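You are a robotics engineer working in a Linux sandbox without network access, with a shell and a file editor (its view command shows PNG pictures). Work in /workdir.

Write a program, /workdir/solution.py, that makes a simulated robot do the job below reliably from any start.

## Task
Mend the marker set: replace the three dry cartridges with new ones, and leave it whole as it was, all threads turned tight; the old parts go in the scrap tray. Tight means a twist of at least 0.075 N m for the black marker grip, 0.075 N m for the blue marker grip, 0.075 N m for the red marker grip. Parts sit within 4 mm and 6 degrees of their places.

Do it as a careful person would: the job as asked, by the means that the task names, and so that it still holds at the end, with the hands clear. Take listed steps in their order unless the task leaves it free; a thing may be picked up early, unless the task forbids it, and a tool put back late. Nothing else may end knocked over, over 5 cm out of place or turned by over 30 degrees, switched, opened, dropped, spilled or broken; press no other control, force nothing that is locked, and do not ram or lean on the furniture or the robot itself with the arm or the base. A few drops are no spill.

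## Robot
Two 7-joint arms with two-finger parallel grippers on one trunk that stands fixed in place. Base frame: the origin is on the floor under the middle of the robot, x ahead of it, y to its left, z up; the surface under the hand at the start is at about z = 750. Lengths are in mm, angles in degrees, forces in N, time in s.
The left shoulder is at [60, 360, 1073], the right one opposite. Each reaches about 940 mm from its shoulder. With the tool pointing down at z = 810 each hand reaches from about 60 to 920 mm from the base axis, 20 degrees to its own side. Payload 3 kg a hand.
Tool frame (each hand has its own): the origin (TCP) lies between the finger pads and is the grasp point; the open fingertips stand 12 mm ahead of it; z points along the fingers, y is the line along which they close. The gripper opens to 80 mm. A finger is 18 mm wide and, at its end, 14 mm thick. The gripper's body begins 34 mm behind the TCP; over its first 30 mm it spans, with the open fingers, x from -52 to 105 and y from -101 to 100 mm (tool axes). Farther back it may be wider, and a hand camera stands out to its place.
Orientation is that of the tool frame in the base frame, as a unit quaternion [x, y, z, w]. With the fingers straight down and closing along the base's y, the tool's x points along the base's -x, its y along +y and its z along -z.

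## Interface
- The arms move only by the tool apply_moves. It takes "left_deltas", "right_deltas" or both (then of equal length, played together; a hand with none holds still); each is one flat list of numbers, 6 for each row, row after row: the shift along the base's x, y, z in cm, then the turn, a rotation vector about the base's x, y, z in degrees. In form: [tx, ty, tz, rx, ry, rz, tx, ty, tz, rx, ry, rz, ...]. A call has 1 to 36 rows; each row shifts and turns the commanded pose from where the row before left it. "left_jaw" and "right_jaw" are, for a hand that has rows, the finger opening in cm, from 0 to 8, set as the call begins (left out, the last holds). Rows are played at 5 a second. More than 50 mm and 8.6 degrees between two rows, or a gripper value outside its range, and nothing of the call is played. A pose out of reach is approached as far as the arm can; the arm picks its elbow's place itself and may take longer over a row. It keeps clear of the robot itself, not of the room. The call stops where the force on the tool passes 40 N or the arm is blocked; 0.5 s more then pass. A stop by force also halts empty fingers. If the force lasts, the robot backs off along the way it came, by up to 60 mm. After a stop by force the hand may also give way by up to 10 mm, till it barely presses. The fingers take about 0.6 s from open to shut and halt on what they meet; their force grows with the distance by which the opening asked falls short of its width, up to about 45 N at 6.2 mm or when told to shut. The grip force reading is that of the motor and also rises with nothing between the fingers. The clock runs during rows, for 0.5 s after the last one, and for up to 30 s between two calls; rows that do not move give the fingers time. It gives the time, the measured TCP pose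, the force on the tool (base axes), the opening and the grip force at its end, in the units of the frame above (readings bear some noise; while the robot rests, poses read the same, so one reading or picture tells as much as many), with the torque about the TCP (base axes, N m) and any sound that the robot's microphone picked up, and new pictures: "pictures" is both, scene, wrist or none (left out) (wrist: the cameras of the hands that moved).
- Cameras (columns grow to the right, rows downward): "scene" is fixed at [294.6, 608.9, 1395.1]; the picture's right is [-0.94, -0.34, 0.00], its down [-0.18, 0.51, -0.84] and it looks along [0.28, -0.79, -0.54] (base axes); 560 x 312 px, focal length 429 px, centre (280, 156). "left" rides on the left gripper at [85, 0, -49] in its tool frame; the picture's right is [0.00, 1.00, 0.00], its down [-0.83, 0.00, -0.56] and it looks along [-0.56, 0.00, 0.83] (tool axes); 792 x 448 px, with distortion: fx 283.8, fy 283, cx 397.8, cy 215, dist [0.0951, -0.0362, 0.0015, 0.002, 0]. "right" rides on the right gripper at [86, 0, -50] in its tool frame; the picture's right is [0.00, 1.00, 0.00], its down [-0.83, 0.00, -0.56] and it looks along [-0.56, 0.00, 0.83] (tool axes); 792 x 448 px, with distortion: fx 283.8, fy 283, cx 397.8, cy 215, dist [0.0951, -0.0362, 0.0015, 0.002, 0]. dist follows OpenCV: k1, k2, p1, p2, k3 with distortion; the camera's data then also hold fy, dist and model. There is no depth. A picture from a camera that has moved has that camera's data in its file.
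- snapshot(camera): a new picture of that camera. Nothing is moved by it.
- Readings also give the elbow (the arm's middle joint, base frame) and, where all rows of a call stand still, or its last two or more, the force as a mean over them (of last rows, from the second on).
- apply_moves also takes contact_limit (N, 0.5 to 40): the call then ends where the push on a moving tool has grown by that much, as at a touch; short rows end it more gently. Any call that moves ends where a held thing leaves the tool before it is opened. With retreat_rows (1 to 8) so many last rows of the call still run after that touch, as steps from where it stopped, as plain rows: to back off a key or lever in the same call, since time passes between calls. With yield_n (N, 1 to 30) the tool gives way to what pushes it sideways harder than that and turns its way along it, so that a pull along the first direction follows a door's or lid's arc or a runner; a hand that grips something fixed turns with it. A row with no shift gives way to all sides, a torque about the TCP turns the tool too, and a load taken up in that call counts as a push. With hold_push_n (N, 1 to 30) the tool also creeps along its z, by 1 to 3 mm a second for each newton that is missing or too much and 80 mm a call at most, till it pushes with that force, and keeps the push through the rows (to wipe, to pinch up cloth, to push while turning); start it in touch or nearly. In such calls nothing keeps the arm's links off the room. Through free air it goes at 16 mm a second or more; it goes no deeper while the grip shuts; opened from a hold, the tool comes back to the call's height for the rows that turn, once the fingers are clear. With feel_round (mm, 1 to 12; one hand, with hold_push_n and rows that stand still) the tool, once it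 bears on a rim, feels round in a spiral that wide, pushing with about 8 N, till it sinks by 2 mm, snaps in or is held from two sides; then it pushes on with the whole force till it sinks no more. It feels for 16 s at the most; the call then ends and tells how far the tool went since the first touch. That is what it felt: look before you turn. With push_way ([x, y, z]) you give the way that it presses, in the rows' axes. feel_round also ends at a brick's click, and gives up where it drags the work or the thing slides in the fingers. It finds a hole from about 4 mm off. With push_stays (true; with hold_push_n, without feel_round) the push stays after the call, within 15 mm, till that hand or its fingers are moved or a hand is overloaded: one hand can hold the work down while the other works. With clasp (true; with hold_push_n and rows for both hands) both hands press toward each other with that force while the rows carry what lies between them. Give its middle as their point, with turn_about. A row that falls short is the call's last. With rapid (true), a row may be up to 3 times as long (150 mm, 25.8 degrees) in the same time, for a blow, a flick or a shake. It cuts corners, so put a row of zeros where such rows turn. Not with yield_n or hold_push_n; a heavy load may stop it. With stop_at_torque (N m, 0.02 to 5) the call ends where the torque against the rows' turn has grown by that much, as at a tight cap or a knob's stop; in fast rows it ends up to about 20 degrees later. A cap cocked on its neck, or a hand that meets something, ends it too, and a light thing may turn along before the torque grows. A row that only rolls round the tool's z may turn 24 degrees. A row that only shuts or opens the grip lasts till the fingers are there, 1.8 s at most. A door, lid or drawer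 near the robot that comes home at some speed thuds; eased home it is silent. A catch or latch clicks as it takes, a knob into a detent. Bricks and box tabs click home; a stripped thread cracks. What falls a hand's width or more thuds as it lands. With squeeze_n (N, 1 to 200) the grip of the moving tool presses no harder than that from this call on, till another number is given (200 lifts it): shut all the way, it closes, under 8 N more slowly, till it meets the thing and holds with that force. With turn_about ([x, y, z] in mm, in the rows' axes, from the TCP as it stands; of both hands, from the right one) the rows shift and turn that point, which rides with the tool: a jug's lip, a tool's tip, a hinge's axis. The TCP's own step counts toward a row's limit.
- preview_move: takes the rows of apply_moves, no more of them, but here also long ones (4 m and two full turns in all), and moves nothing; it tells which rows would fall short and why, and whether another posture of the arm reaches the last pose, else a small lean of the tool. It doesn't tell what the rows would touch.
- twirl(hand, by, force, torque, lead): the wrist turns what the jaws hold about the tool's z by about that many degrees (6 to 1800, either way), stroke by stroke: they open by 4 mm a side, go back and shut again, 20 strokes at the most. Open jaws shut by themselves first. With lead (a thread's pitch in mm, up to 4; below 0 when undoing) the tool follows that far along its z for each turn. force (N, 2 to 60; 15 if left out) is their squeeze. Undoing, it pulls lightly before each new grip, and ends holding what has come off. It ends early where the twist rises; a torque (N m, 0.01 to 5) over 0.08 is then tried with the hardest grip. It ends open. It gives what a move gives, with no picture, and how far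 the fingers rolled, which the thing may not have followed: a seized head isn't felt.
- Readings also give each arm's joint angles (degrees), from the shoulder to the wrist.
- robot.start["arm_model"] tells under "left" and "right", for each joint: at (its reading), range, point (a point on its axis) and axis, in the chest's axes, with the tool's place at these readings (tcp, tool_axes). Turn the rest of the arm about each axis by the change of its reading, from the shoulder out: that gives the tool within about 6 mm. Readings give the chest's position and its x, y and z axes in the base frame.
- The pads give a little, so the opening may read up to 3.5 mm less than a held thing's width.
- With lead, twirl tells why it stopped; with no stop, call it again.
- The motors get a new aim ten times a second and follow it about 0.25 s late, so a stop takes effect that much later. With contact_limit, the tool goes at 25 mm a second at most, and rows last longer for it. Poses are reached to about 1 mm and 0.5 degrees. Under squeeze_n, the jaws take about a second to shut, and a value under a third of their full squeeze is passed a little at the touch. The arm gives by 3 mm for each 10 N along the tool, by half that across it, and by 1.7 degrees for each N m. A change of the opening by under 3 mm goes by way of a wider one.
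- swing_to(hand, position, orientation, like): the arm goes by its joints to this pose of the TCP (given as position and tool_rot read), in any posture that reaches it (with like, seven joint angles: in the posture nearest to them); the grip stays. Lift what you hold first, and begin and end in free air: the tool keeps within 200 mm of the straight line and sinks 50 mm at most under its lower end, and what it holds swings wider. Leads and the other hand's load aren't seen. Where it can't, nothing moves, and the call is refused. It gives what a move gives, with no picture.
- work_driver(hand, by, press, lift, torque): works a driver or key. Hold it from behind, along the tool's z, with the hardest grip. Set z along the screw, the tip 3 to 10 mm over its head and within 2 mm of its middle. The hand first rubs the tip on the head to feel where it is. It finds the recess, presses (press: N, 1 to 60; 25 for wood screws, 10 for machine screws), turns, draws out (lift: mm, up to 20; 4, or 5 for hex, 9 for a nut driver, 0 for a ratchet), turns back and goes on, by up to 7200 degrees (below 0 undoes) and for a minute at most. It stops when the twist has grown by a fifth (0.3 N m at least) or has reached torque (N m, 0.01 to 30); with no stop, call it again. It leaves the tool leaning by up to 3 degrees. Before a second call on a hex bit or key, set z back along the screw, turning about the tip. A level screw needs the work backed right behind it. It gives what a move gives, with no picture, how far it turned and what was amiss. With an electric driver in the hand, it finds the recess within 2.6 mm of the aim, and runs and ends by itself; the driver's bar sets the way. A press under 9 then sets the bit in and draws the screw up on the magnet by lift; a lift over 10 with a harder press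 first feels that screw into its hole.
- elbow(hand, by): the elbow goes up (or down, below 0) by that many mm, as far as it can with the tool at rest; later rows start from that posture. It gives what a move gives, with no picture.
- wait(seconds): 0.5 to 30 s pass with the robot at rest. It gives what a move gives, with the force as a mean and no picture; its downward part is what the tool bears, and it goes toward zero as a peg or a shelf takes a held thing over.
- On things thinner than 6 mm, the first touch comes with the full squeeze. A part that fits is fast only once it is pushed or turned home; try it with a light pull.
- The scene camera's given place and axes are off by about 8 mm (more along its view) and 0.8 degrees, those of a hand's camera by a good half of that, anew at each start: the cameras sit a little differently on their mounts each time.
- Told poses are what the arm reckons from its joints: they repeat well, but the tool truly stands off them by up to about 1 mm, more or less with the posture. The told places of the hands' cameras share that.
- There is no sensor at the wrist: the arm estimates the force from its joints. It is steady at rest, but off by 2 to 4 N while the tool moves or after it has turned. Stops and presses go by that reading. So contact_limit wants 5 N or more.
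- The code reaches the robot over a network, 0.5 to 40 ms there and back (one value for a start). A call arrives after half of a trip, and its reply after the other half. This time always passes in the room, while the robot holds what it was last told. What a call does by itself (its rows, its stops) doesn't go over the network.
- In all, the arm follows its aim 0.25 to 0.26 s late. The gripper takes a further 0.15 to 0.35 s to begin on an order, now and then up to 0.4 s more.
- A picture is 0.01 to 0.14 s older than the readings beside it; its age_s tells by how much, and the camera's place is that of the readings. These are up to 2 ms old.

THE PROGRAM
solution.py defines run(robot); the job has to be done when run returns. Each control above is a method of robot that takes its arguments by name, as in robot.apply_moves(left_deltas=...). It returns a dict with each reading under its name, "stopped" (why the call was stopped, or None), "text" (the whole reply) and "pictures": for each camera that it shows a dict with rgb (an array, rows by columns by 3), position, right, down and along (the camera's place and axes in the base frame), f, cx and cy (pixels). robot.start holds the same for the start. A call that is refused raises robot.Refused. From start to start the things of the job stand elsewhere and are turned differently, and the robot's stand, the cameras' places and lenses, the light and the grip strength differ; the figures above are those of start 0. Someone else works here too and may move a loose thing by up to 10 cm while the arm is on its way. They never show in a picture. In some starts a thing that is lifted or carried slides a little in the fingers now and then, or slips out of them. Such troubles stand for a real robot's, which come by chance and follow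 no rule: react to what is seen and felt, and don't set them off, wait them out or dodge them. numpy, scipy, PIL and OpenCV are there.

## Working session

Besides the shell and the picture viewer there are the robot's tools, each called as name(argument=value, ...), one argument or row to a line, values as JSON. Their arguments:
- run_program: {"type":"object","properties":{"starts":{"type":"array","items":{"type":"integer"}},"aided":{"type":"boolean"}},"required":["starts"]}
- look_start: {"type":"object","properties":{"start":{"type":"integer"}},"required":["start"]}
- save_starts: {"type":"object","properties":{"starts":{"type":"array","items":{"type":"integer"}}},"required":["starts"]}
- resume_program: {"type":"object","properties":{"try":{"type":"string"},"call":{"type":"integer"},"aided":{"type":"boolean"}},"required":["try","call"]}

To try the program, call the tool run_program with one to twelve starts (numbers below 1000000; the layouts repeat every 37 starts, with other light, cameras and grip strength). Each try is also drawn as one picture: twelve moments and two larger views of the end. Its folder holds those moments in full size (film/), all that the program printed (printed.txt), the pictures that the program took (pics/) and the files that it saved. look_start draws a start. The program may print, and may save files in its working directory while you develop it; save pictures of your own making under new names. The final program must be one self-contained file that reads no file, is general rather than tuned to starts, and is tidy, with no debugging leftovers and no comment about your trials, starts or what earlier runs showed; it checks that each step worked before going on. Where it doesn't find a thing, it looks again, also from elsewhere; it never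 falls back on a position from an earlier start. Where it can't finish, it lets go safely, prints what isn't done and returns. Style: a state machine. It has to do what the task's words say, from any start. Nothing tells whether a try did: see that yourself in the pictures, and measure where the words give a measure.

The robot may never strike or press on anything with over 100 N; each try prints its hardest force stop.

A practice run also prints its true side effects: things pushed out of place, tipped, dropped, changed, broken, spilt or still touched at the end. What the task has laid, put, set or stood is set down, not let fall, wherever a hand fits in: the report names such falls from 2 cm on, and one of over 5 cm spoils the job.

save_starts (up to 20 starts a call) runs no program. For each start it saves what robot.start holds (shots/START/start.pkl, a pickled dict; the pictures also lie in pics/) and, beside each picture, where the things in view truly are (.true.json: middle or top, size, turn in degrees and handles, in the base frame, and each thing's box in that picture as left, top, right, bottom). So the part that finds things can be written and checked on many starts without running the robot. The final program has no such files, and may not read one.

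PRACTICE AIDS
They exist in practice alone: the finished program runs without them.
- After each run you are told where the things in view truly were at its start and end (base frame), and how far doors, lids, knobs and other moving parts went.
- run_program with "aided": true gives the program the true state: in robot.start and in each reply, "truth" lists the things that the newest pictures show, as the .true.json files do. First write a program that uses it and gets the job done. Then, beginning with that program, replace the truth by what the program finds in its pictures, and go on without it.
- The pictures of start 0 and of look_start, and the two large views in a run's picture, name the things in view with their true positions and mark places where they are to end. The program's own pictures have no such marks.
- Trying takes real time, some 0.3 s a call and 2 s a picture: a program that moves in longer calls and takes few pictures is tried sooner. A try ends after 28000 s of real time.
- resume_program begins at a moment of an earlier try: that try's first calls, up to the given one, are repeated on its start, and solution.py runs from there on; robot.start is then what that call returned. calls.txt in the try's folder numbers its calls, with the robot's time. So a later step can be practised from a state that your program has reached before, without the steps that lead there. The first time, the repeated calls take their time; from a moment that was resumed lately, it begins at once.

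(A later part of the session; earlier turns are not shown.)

View /workdir/v/z0.png

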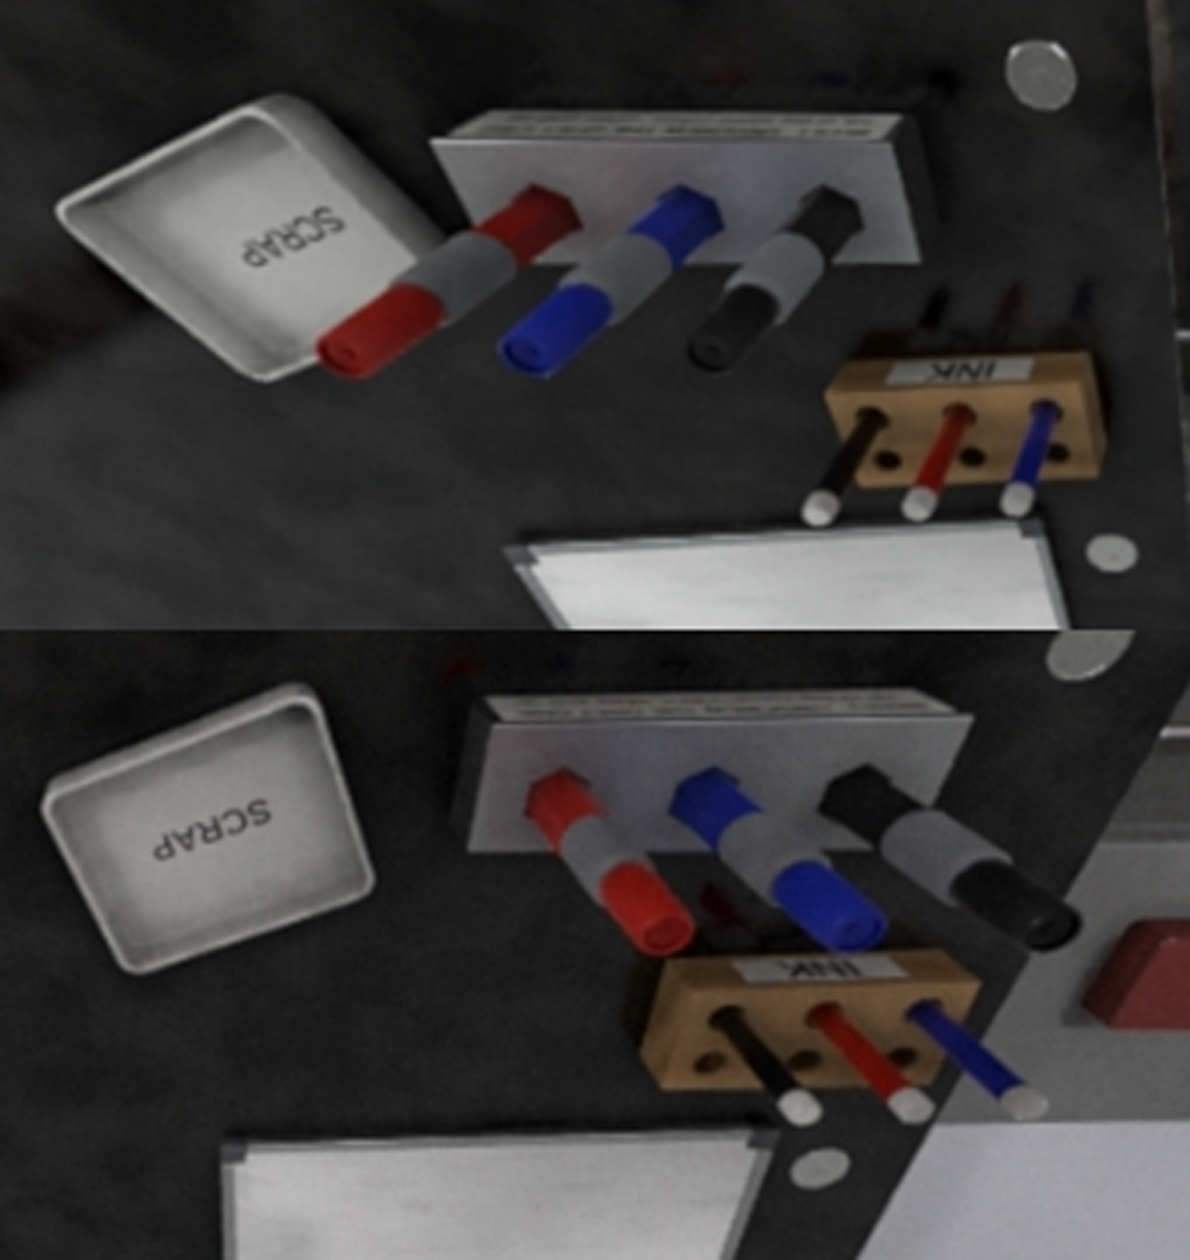

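View /workdir/v/z0s.png

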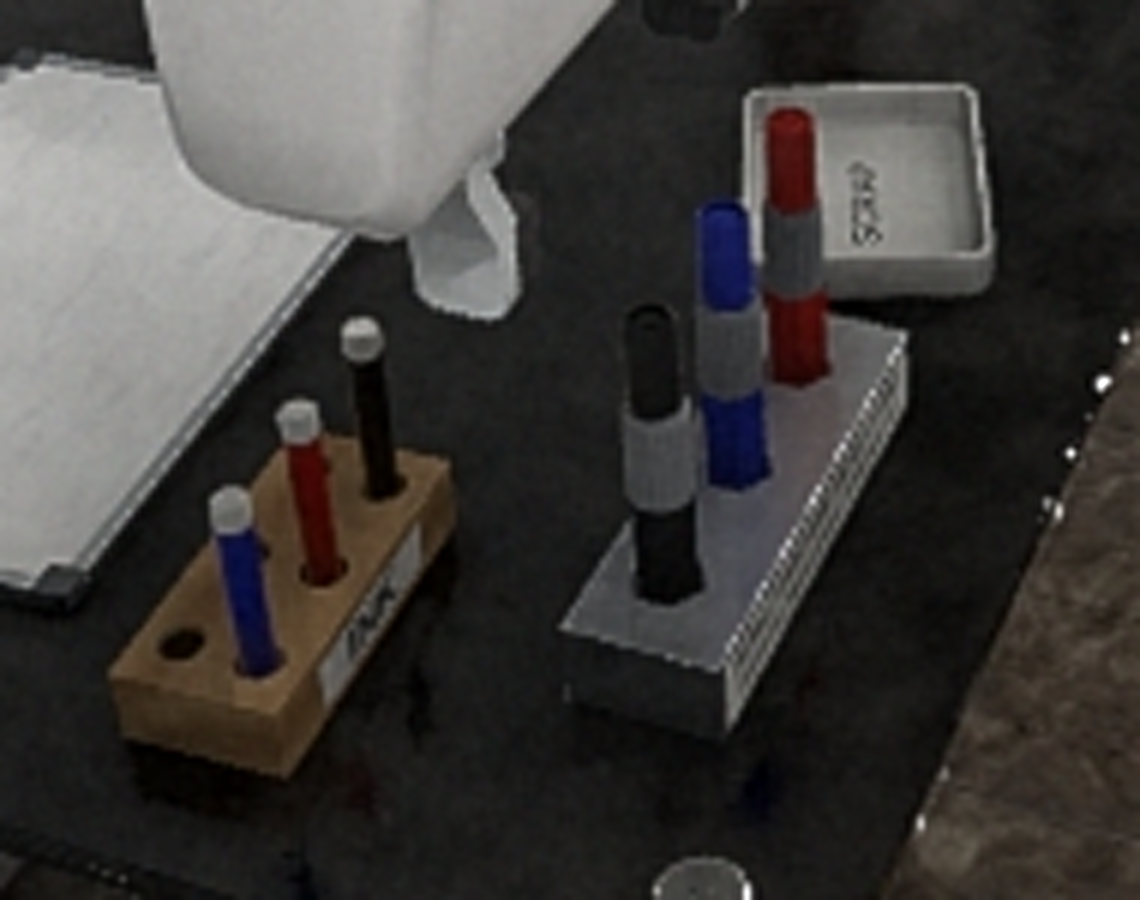

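```bash
cd /workdir; cat > mont.py <<'E'
import sys,cv2,numpy as np,pickle
def load(s): return pickle.load(open(f'shots/{s}/start.pkl','rb'))
for g,ss in enumerate([range(1,5),range(5,9),range(9,13)]):
    rows=[]
    for s in ss:
        d=load(s)
        a=d['pictures']['left']['rgb'][:,:,::-1]; b=d['pictures']['right']['rgb'][:,:,::-1]
        r=np.hstack([b,a]).copy()
        cv2.putText(r,str(s),(10,30),0,1,(0,255,255),2)
        rows.append(r)
    cv2.imwrite(f'v/m{g}.png',np.vstack(rows))
rows=[]
for r in range(4):
    rows.append(np.hstack([load(1+r*3+c)['pictures']['scene']['rgb'][:,:,::-1] for c in range(3)]))
cv2.imwrite('v/ms.png',np.vstack(rows))
E
python3 mont.py
```

```text
(no output)
```

View /workdir/v/m0.png

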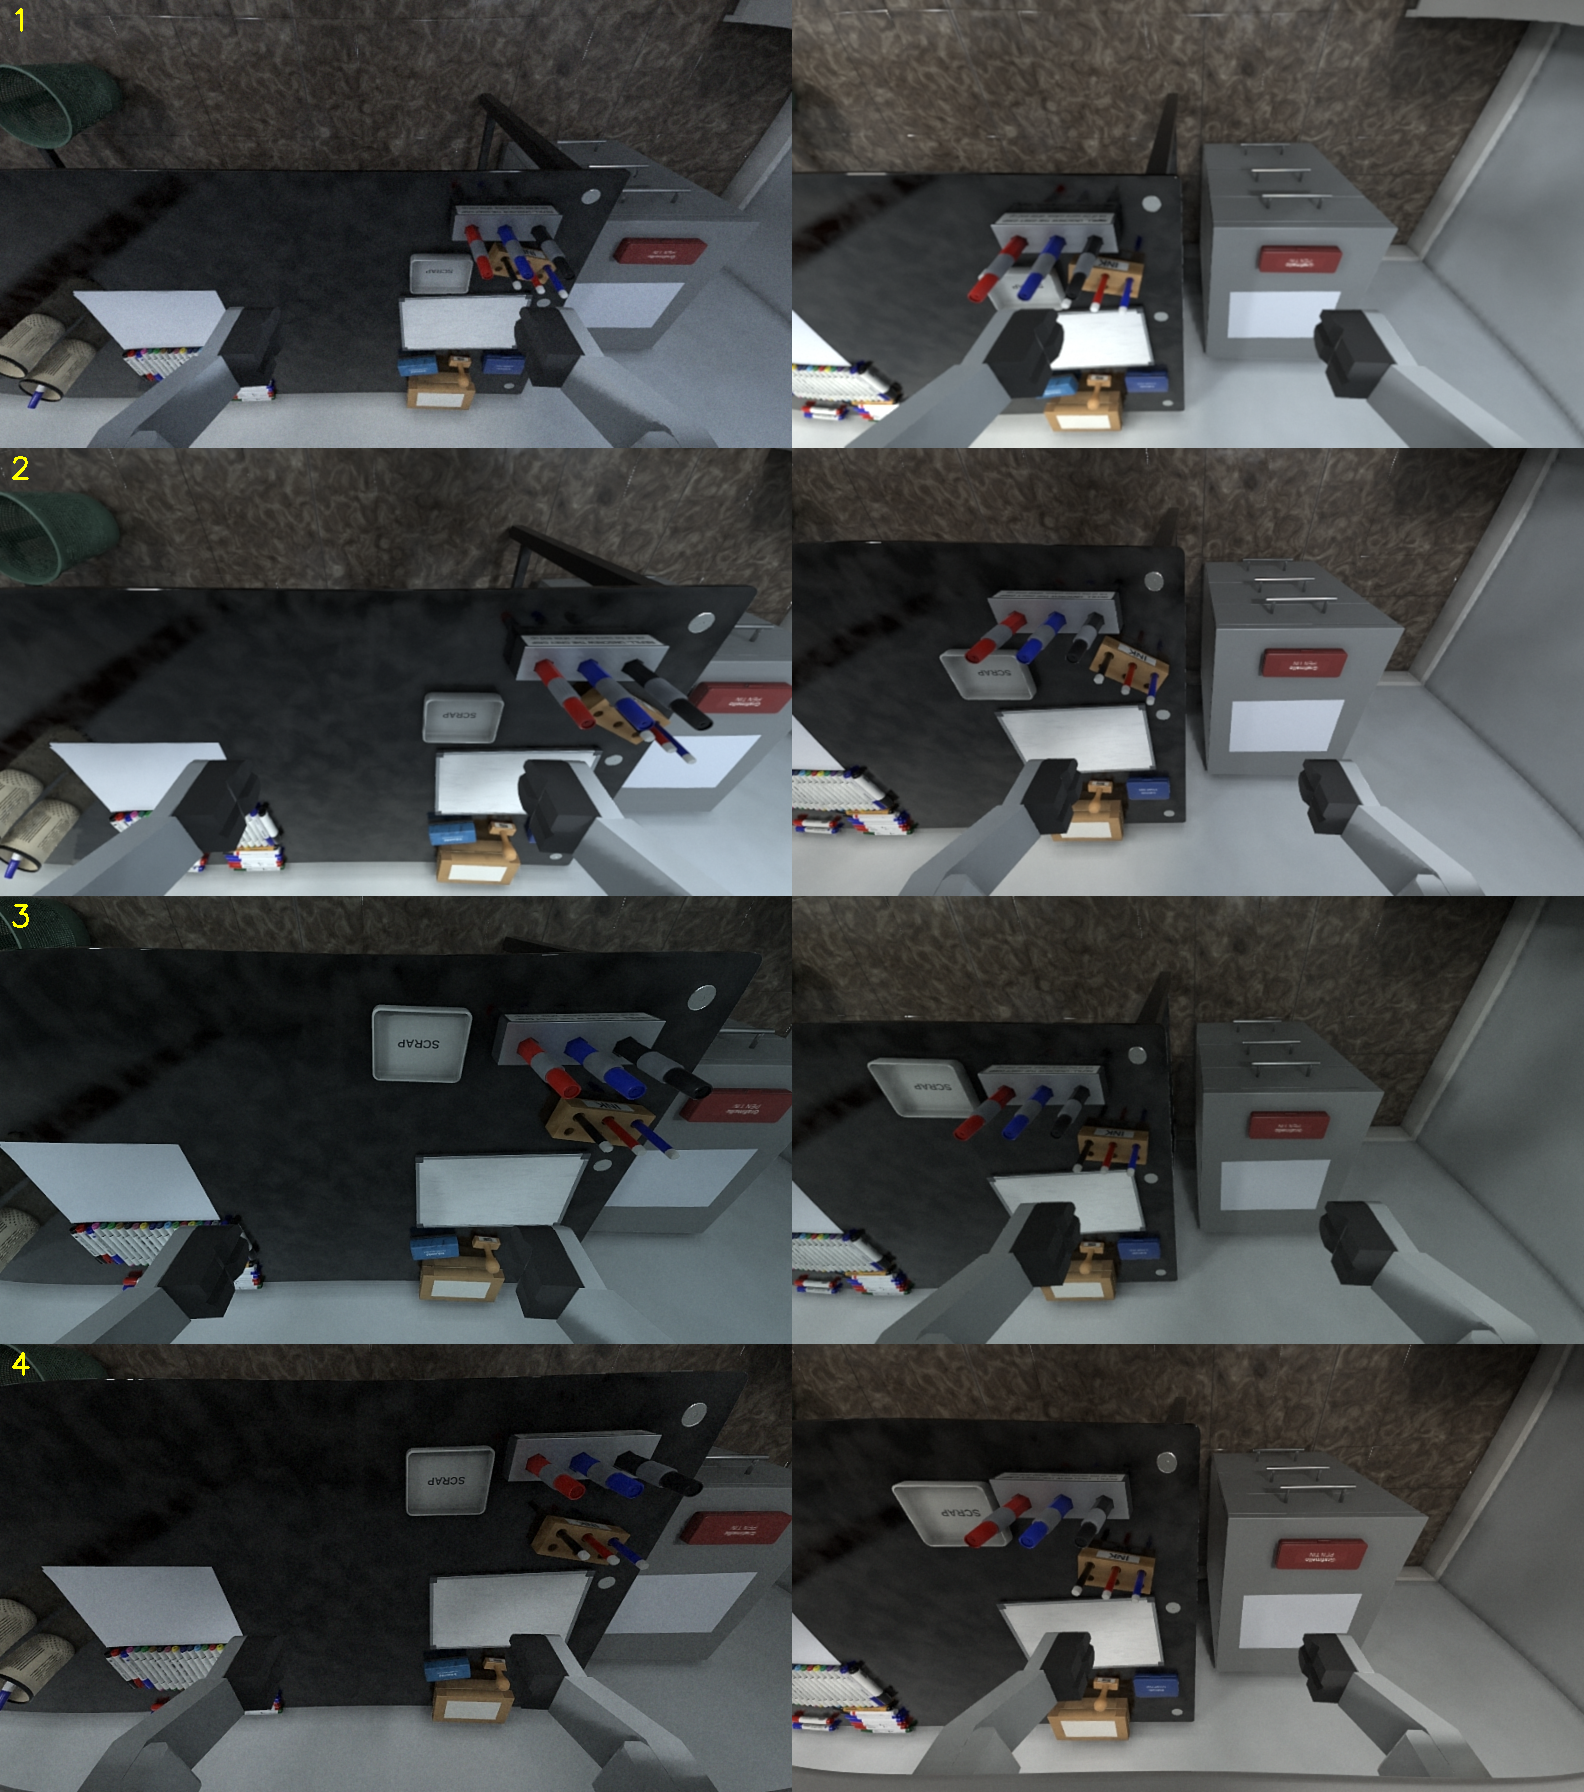

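View /workdir/v/ms.png

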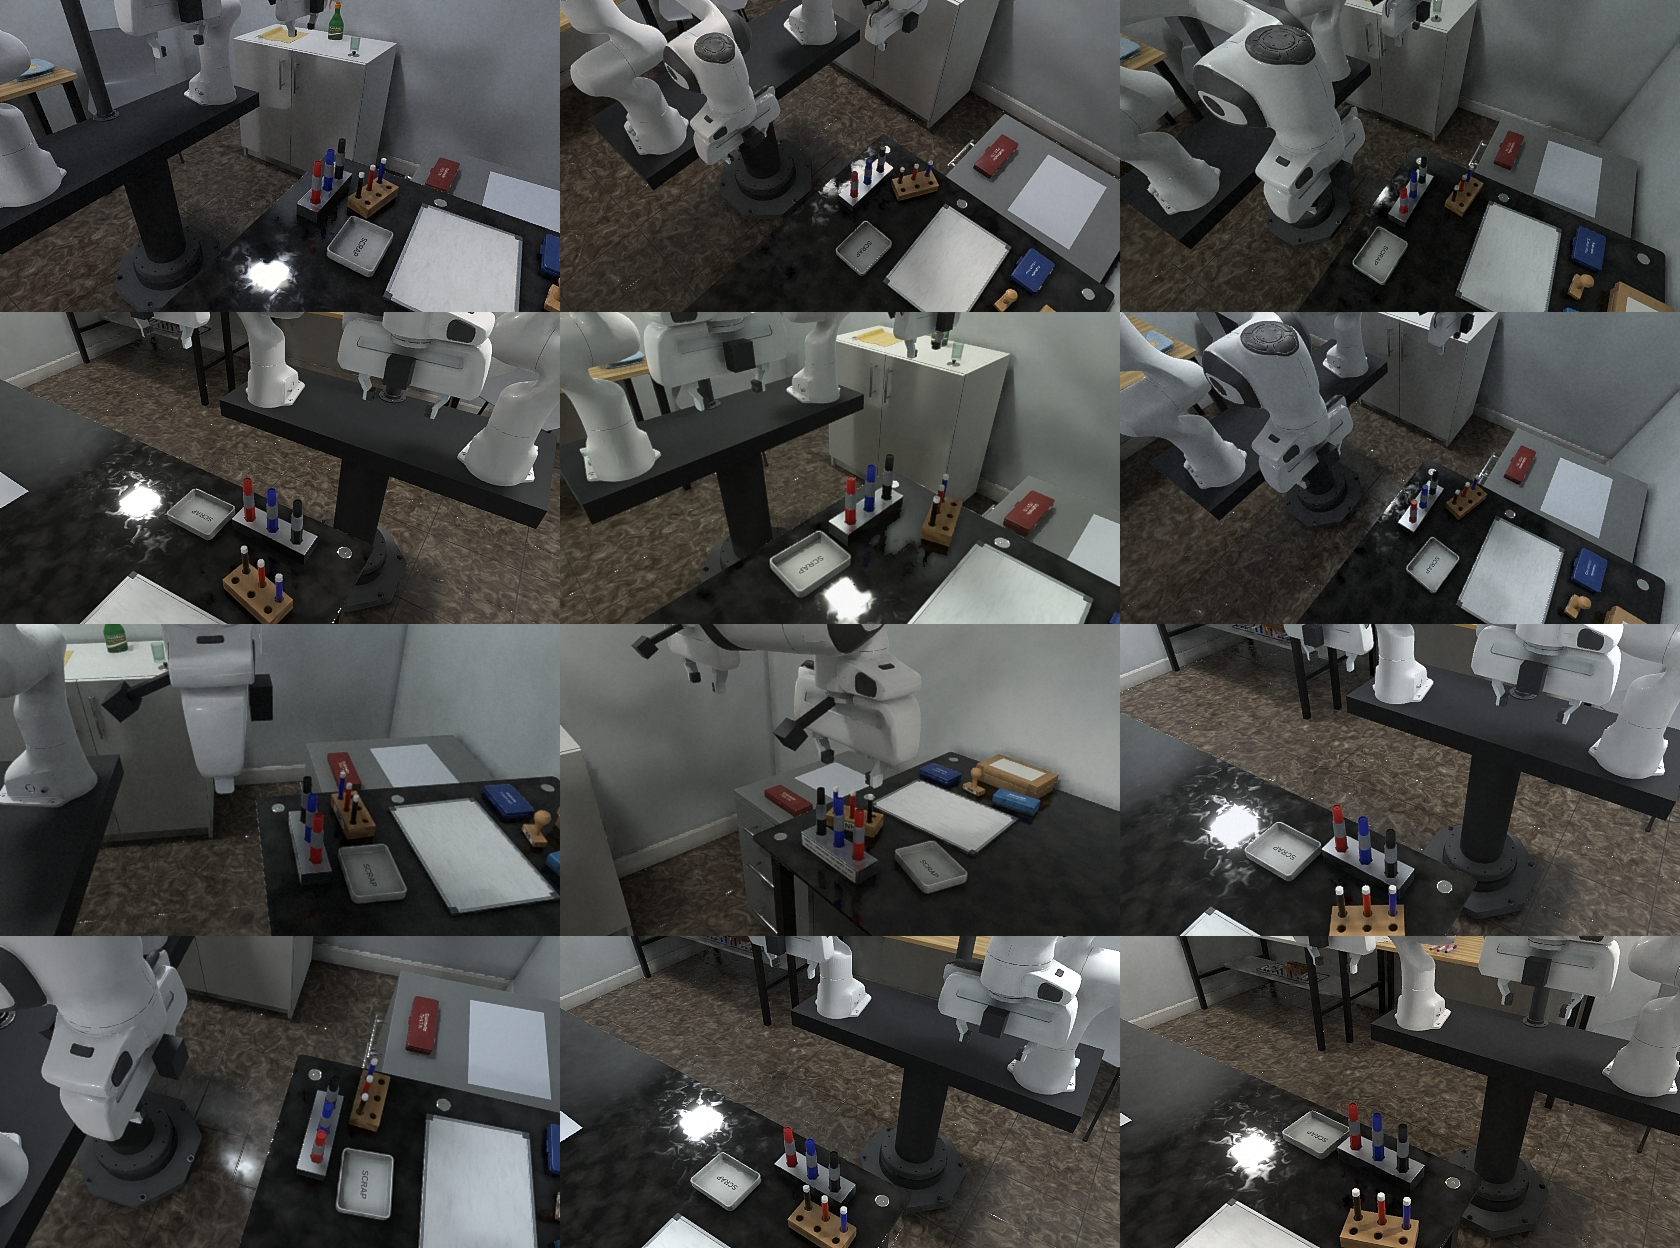

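```bash
cd /workdir; cat > tab.py <<'E'
import json,glob,pickle,sys
import numpy as np
for s in range(0,40):
    try: d=pickle.load(open(f'shots/{s}/start.pkl','rb'))
    except: continue
    T={}
    for c in ['left','right','scene']:
        for t in json.load(open(f'shots/{s}/pics/000_{c}.true.json'))['things']:
            p=t.get('centre') or t.get('top')
            T.setdefault(t['name'],{})[tuple(p[:2])]=t['yaw']
    b=list(T['blue marker barrel'])[0]
    ink=np.array(list(T['ink cartridge']))
    print(s,'blue',b,list(T['blue marker barrel'].values()),'ink',ink.mean(0).round(),(ink.mean(0)-b).round(),list(T['ink cartridge'].values())[0],'tray',T.get('scrap tray'), d['pictures']['left']['f'], d['pictures']['scene']['f'])
E
python3 tab.py
cat > base.py <<'E'
import numpy as np, cv2, pickle
from scipy.spatial.transform import Rotation as Rot
DOWN=Rot.from_quat([0,1,0,0])
def rz(a): return Rot.from_euler('z',a,degrees=True)
def ry(a): return Rot.from_euler('y',a,degrees=True)
def rx(a): return Rot.from_euler('x',a,degrees=True)
class B:
    def __init__(s,robot):
        s.r=robot; s.last=dict(robot.start); s.n=0
    def pose(s,h): return np.array(s.last[h+'_position'],float),Rot.from_quat(s.last[h+'_tool_rot'])
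    def take(s,o,tag=''):
        s.last.update(o); s.n+=1
        print('---',s.n,tag,'t',o.get('t'),'stopped',o.get('stopped'))
        for h in ('left','right'):
            if h+'_position' in o: print('  ',h,o[h+'_position'],'F',o.get(h+'_wrist_force'),'M',o.get(h+'_moment'),'w',o.get(h+'_grip_width'),o.get(h+'_grip_force'),o.get(h+'_joint angles'))
        extra=[l for l in o['text'].split('\n') if not l.startswith(('left_','right_','chest','t:'))]
        if extra: print('   TEXT',extra)
        if o.get('pictures'): pickle.dump(o,open(f'obs_{s.n:03d}_{tag}.pkl','wb'))
        return o
    def go(s,h,p=None,R=None,step=40,rstep=8,tag='go',jaw=None,hold=0,**kw):
        p0,R0=s.pose(h)
        p=p0 if p is None else np.array(p,float); R=R0 if R is None else R
        d=p-p0; rv=(R*R0.inv()).as_rotvec(degrees=True)
        n=int(max(1,np.ceil(np.linalg.norm(d)/step),np.ceil(np.linalg.norm(rv)/rstep)))
        rows=(list(d/n/10)+list(rv/n))*n+[0]*6*hold
        a={h+'_deltas':[float(x) for x in rows]}
        if jaw is not None: a[h+'_jaw']=jaw/10
        return s.take(s.r.apply_moves(**a,**kw),tag)
E
cat > solution.py <<'E'
exec(open('/workdir/base.py').read())
def run(robot):
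    b=B(robot)
    print([x for x in dir(robot) if not x.startswith('__')])
    b.go('right',[440,-5,900],ry(-25)*DOWN)
    b.go('right',[490,-5,830],ry(-25)*DOWN,pictures='both',tag='label')
    b.go('right',[490,-5,950],DOWN)
    b.go('right',[579,-5,940],DOWN,pictures='both',tag='above')
    b.go('right',[690,84,920],DOWN,pictures='both',tag='ink')
    b.go('right',[579,-63,930],DOWN,pictures='wrist',tag='abovered')
E
```

```text
0 blue (579.0, -5.0) [-90.0] ink [691.  84.] [112.  89.] -88.0 tray {(606.0, -204.0): -68.0} 283.8 428.6
1 blue (729.0, 45.0) [-90.0] ink [813. 104.] [84. 59.] -104.0 tray {(864.0, -56.0): -89.0} 283.8 343.9
2 blue (679.0, -55.0) [-90.0] ink [769.  48.] [ 90. 103.] -120.0 tray {(802.0, -209.0): -90.0} 283.8 428.6
3 blue (679.0, -55.0) [-90.0] ink [795.  34.] [116.  89.] -97.0 tray {(685.0, -248.0): -92.0} 283.8 297.7
4 blue (579.0, -5.0) [-90.0] ink [700.  51.] [121.  56.] -101.0 tray {(610.0, -178.0): -89.0} 283.8 381.4
5 blue (679.0, -55.0) [-90.0] ink [785.  45.] [106. 100.] -69.0 tray {(690.0, -232.0): -93.0} 283.8 369.0
6 blue (729.0, -105.0) [-90.0] ink [818.   1.] [ 89. 106.] -107.0 tray {(845.0, -238.0): -96.0} 283.8 287.8
7 blue (629.0, 45.0) [-90.0] ink [725. 131.] [96. 86.] -85.0 tray {(732.0, -37.0): -90.0} 283.8 428.6
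8 blue (679.0, 45.0) [-90.0] ink [778. 110.] [99. 65.] -67.0 tray {(791.0, -107.0): -109.0} 283.8 428.6
9 blue (729.0, -5.0) [-90.0] ink [821.  64.] [92. 69.] -56.0 tray {(782.0, -173.0): -90.0} 283.8 428.6
10 blue (679.0, -105.0) [-90.0] ink [745.   2.] [ 66. 107.] -93.0 tray {(781.0, -181.0): -85.0} 283.8 428.6
11 blue (729.0, 45.0) [-90.0] ink [796. 127.] [67. 82.] -89.0 tray {(835.0, -116.0): -90.0} 283.8 407.8
12 blue (729.0, -55.0) [-90.0] ink [851.  38.] [122.  93.] -69.0 tray {(726.0, -230.0): -91.0} 283.8 393.8
13 blue (579.0, -5.0) [-90.0] ink [651.  50.] [72. 55.] -83.0 tray {(663.0, -187.0): -100.0} 283.8 428.6
14 blue (679.0, -5.0) [-90.0] ink [778. 102.] [ 99. 107.] -90.0 tray {(694.0, -207.0): -96.0} 283.8 428.6
15 blue (629.0, -55.0) [-90.0] ink [756.  41.] [127.  96.] -77.0 tray {(738.0, -208.0): -90.0} 283.8 418.0
16 blue (729.0, -5.0) [-90.0] ink [802. 112.] [ 73. 117.] -90.0 tray {(843.0, -87.0): 60.0} 283.8 372.6
17 blue (679.0, -5.0) [-90.0] ink [801.  83.] [122.  88.] -114.0 tray {(785.0, -143.0): -76.0} 283.8 428.6
18 blue (729.0, -5.0) [-90.0] ink [836.  99.] [107. 104.] -81.0 tray {(770.0, -187.0): 111.0} 283.8 428.6
19 blue (729.0, 95.0) [-90.0] ink [834. 189.] [105.  94.] -77.0 tray {(838.0, -47.0): -83.0} 283.8 365.2
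20 blue (629.0, -5.0) [-90.0] ink [753.  75.] [124.  80.] -69.0 tray {(730.0, -121.0): -97.0} 283.8 428.6
21 blue (679.0, -105.0) [-90.0] ink [759. -43.] [80. 62.] -97.0 tray {(704.0, -295.0): -104.0} 283.8 423.1
22 blue (579.0, -55.0) [-90.0] ink [691.  47.] [112. 102.] -77.0 tray {(671.0, -214.0): -91.0} 283.8 356.0
23 blue (579.0, -55.0) [-90.0] ink [681.  10.] [102.  65.] -70.0 tray {(636.0, -238.0): -96.0} 283.8 347.2
24 blue (679.0, -5.0) [-90.0] ink [799.  91.] [120.  96.] -93.0 tray {(798.0, -80.0): -179.0} 283.8 349.2
25 blue (729.0, -5.0) [-90.0] ink [799.  99.] [ 70. 104.] -99.0 tray {(850.0, -163.0): -74.0} 283.8 428.6
26 blue (729.0, -5.0) [-90.0] ink [805.  99.] [ 76. 104.] -78.0 tray {(813.0, -174.0): -90.0} 283.8 428.6
```

run_program(
  starts=[0],
  aided=true,
)

```text
start 0: the program ran to its end; ended at 10 s after 6 calls; force stops 0; side effects: none; picture: runs/003_start0/film.png
truly, at the start (base frame, mm): black marker barrel middle [579.0, 53.0, 792.0], turned -90.0 degrees; ink cartridge middle [692.0, 41.0, 802.0], turned -88.0 degrees; blue marker barrel middle [579.0, -5.0, 792.0], turned -90.0 degrees; ink cartridge middle [689.0, 127.0, 802.0], turned -88.0 degrees; red marker barrel middle [579.0, -63.0, 792.0], turned -90.0 degrees; ink cartridge middle [691.0, 84.0, 802.0], turned -88.0 degrees; black marker grip middle [579.0, 53.0, 854.0], turned -90.0 degrees; black marker cap middle [579.0, 53.0, 876.0], turned -90.0 degrees; blue marker grip middle [579.0, -5.0, 854.0], turned -90.0 degrees; blue marker cap middle [579.0, -5.0, 876.0], turned -90.0 degrees; red marker grip middle [579.0, -63.0, 854.0], turned -90.0 degrees; red marker cap middle [579.0, -63.0, 876.0], turned -90.0 degrees; scrap tray top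 [606.0, -204.0, 754.0], turned -68.0 degrees; scrap tray middle [606.0, -204.0, 761.0], turned -68.0 degrees; refill holder middle [575.0, -5.0, 767.0], turned -90.0 degrees; cartridge holder middle [705.0, 85.0, 765.0], turned -88.0 degrees
truly, at the end (base frame, mm): black marker barrel middle [579.0, 53.0, 792.0], turned -90.0 degrees; ink cartridge middle [692.0, 41.0, 802.0], turned -88.0 degrees; blue marker barrel middle [579.0, -5.0, 792.0], turned -90.0 degrees; ink cartridge middle [689.0, 127.0, 802.0], turned -88.0 degrees; red marker barrel middle [579.0, -63.0, 792.0], turned -90.0 degrees; ink cartridge middle [691.0, 84.0, 802.0], turned -88.0 degrees; black marker grip middle [579.0, 53.0, 854.0], turned -90.0 degrees; black marker cap middle [579.0, 53.0, 876.0], turned -90.0 degrees; blue marker grip middle [579.0, -5.0, 854.0], turned -90.0 degrees; blue marker cap middle [579.0, -5.0, 876.0], turned -90.0 degrees; red marker grip middle [579.0, -63.0, 854.0], turned -90.0 degrees; red marker cap middle [579.0, -63.0, 876.0], turned -90.0 degrees; scrap tray top [606.0, -204.0, 754.0], turned -68.0 degrees; refill holder middle [575.0, -5.0, 767.0], turned -90.0 degrees; scrap tray middle [606.0, -204.0, 761.0], turned -68.0 degrees; cartridge holder middle [705.0, 85.0, 765.0], turned -88.0 degrees
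['Refused', '_answer', '_n', 'start']
--- 1 go t 2.4 stopped None
   left [487.3, 250.6, 1121.3] F [-0.1, 0.0, -0.3] M [-0.28, -0.06, 0.1] w 79.9 0.1 [6.1, -20.8, 7.4, 132.9, 2.9, 67.7, 12.0]
   right [439.9, -4.7, 899.0] F [-0.7, 0.2, 1.1] M [0.01, -0.08, -0.11] w 79.9 0.1 [10.7, 10.3, 31.6, 139.2, -61.6, 24.5, 96.5]
   TEXT ["right joints allow a turn about the tool's z of: [20.0, -310.0]"]
--- 2 label t 3.5 stopped None
   left [487.1, 250.4, 1121.4] F [-1.7, -0.4, -0.4] M [-0.28, -0.19, 0.05] w 79.9 0.1 [6.2, -20.7, 7.4, 132.8, 2.9, 67.7, 12.1]
   right [490.2, -5.1, 830.3] F [-1.0, 0.3, 0.3] M [0.01, -0.05, -0.16] w 79.9 0.1 [13.5, 25.7, 24.1, 128.8, -77.5, 24.2, 105.4]
   TEXT ["right joints allow a turn about the tool's z of: [10.0, -310.0]"]
--- 3 go t 4.8 stopped None
   left [487.1, 250.3, 1121.4] F [-1.7, -0.2, -0.2] M [-0.22, 0.02, 0.07] w 79.9 0.1 [6.2, -20.7, 7.4, 132.8, 2.9, 67.7, 12.0]
   right [489.5, -5.6, 949.9] F [0.9, 1.1, 0.3] M [-0.06, 0.01, -0.02] w 79.9 0.1 [-7.9, 15.9, 48.7, 123.7, -16.7, 47.2, 50.9]
   TEXT ["right joints allow a turn about the tool's z of: [70.0, -290.0]"]
--- 4 above t 5.9 stopped None
   left [487.2, 250.3, 1121.4] F [-0.4, 0.0, -0.2] M [-0.33, 0.06, 0.11] w 79.9 0.0 [6.2, -20.7, 7.4, 132.8, 2.9, 67.7, 12.1]
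   right [579.9, -5.1, 939.5] F [-0.5, 1.3, -0.5] M [-0.28, 0.05, 0.04] w 79.9 0.1 [-4.5, 29.5, 42.9, 107.4, -24.8, 52.8, 50.2]
   TEXT ["right joints allow a turn about the tool's z of: [80.0, -280.0]"]
--- 5 ink t 8.0 stopped None
   left [487.2, 250.2, 1121.5] F [-1.3, -0.4, -0.1] M [-0.24, -0.05, -0.15] w 79.9 0.0 [6.2, -20.7, 7.4, 132.8, 2.9, 67.7, 12.1]
   right [689.4, 84.3, 920.5] F [-1.0, 2.4, -0.1] M [-0.17, -0.11, -0.09] w 79.9 0.0 [15.4, 56.1, 34.1, 62.1, -29.7, 69.5, 47.4]
   TEXT ["right joints allow a turn about the tool's z of: [80.0, -260.0]"]
--- 6 abovered t 10.3 stopped None
   left [487.2, 250.4, 1121.4] F [0.1, 0.7, -0.1] M [-0.18, 0.05, 0.03] w 79.9 0.0 [6.2, -20.8, 7.4, 132.8, 2.9, 67.7, 12.0]
   right [578.7, -62.3, 930.0] F [0.0, 1.0, 0.1] M [-0.12, -0.01, -0.01] w 79.9 0.0 [-11.4, 25.0, 43.6, 115.1, -22.8, 48.6, 44.8]
   TEXT ["right joints allow a turn about the tool's z of: [80.0, -280.0]"]
```

```bash
cd /workdir; ls -R runs/003_start0; cat runs/003_start0/calls.txt | cut -c1-300
```

```text
runs/003_start0:
calls.txt
film
film.png
obs_002_label.pkl
obs_004_above.pkl
obs_005_ink.pkl
obs_006_abovered.pkl
pics
printed.txt
solution.py

runs/003_start0/film:
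00_0s.png
01_0s.png
02_3s.png
03_3s.png
04_3s.png
05_6s.png
06_6s.png
07_8s.png
08_8s.png
09_8s.png
10_10s.png
11_10s.png

runs/003_start0/pics:
000_left.json
000_left.png
000_right.json
000_right.png
000_scene.json
000_scene.png
002_right.json
002_right.png
002_scene.json
002_scene.png
004_right.json
004_right.png
004_scene.json
004_scene.png
005_right.json
005_right.png
005_scene.json
005_scene.png
006_right.json
006_right.png
1 2.4 s apply_moves
2 3.5 s apply_moves
3 4.8 s apply_moves
4 5.9 s apply_moves
5 8.0 s apply_moves
6 10.3 s apply_moves
```

```bash
cd /workdir; python3 -c "
import cv2,numpy as np
L=[cv2.rotate(cv2.imread(f'runs/003_start0/pics/00{i}_right.png'),cv2.ROTATE_180) for i in (2,4,5,6)]
cv2.imwrite('v/a.png',np.vstack([np.hstack(L[:2]),np.hstack(L[2:])]))
cv2.imwrite('v/b.png',cv2.resize(L[0][100:400,150:650],None,fx=3,fy=3,interpolation=cv2.INTER_CUBIC))
"
```

```text
(no output)
```

View /workdir/v/a.png

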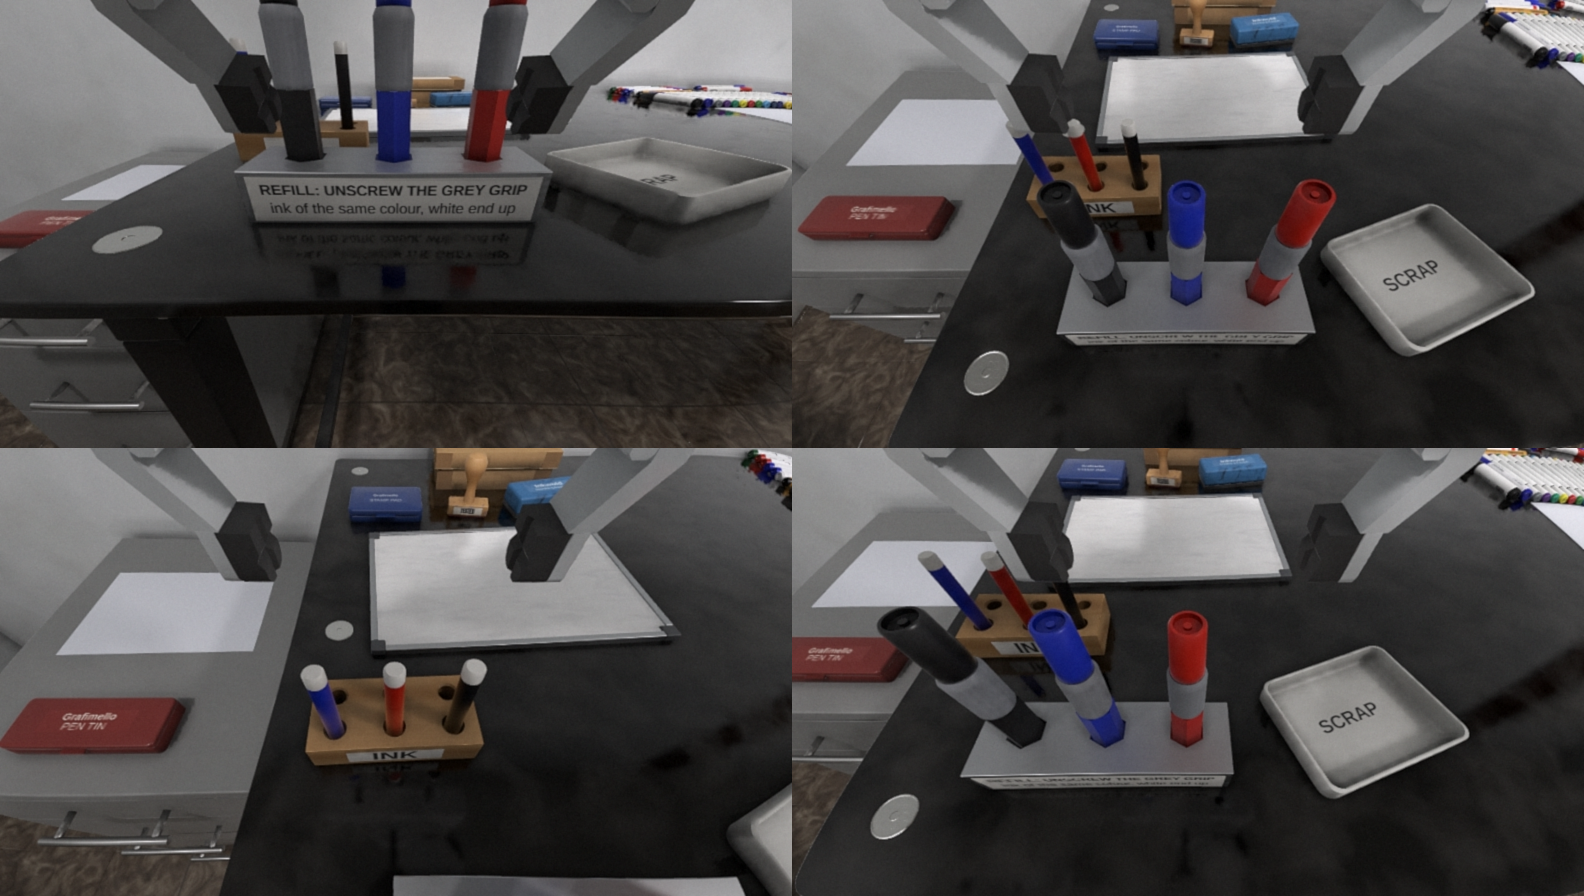

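```bash
cd /workdir; python3 -c "
import cv2,numpy as np
L=[cv2.rotate(cv2.imread(f'runs/003_start0/pics/00{i}_right.png'),cv2.ROTATE_180) for i in (2,4,5,6)]
a=cv2.resize(L[0][0:200,200:600],None,fx=4,fy=4,interpolation=cv2.INTER_CUBIC)
import pickle
d=pickle.load(open('shots/7/start.pkl','rb'))['pictures']['scene']['rgb'][:200,80:300,::-1]
d2=pickle.load(open('shots/4/start.pkl','rb'))['pictures']['scene']['rgb'][:200,320:500,::-1]
b=cv2.resize(np.hstack([d,d2]),None,fx=4,fy=4,interpolation=cv2.INTER_CUBIC)
cv2.imwrite('v/b.png',np.vstack([a,b]))
"
cat > solution.py <<'E'
exec(open('/workdir/base.py').read())
def run(robot):
    b=B(robot)
    b.go('right',[579,-63,940],DOWN,jaw=36)
    b.go('right',[579,-63,900],DOWN,pictures='wrist')
    b.go('right',[579,-63,861],DOWN,step=10,contact_limit=8,pictures='both',tag='down')
    b.go('right',jaw=0,hold=4,squeeze_n=20,pictures='both',tag='grip')
    o=b.take(robot.twirl(hand='right',by=-720,force=25,lead=-2),'twirl')
    b.go('right',pictures='both',tag='after')
E
```

```text
(no output)
```

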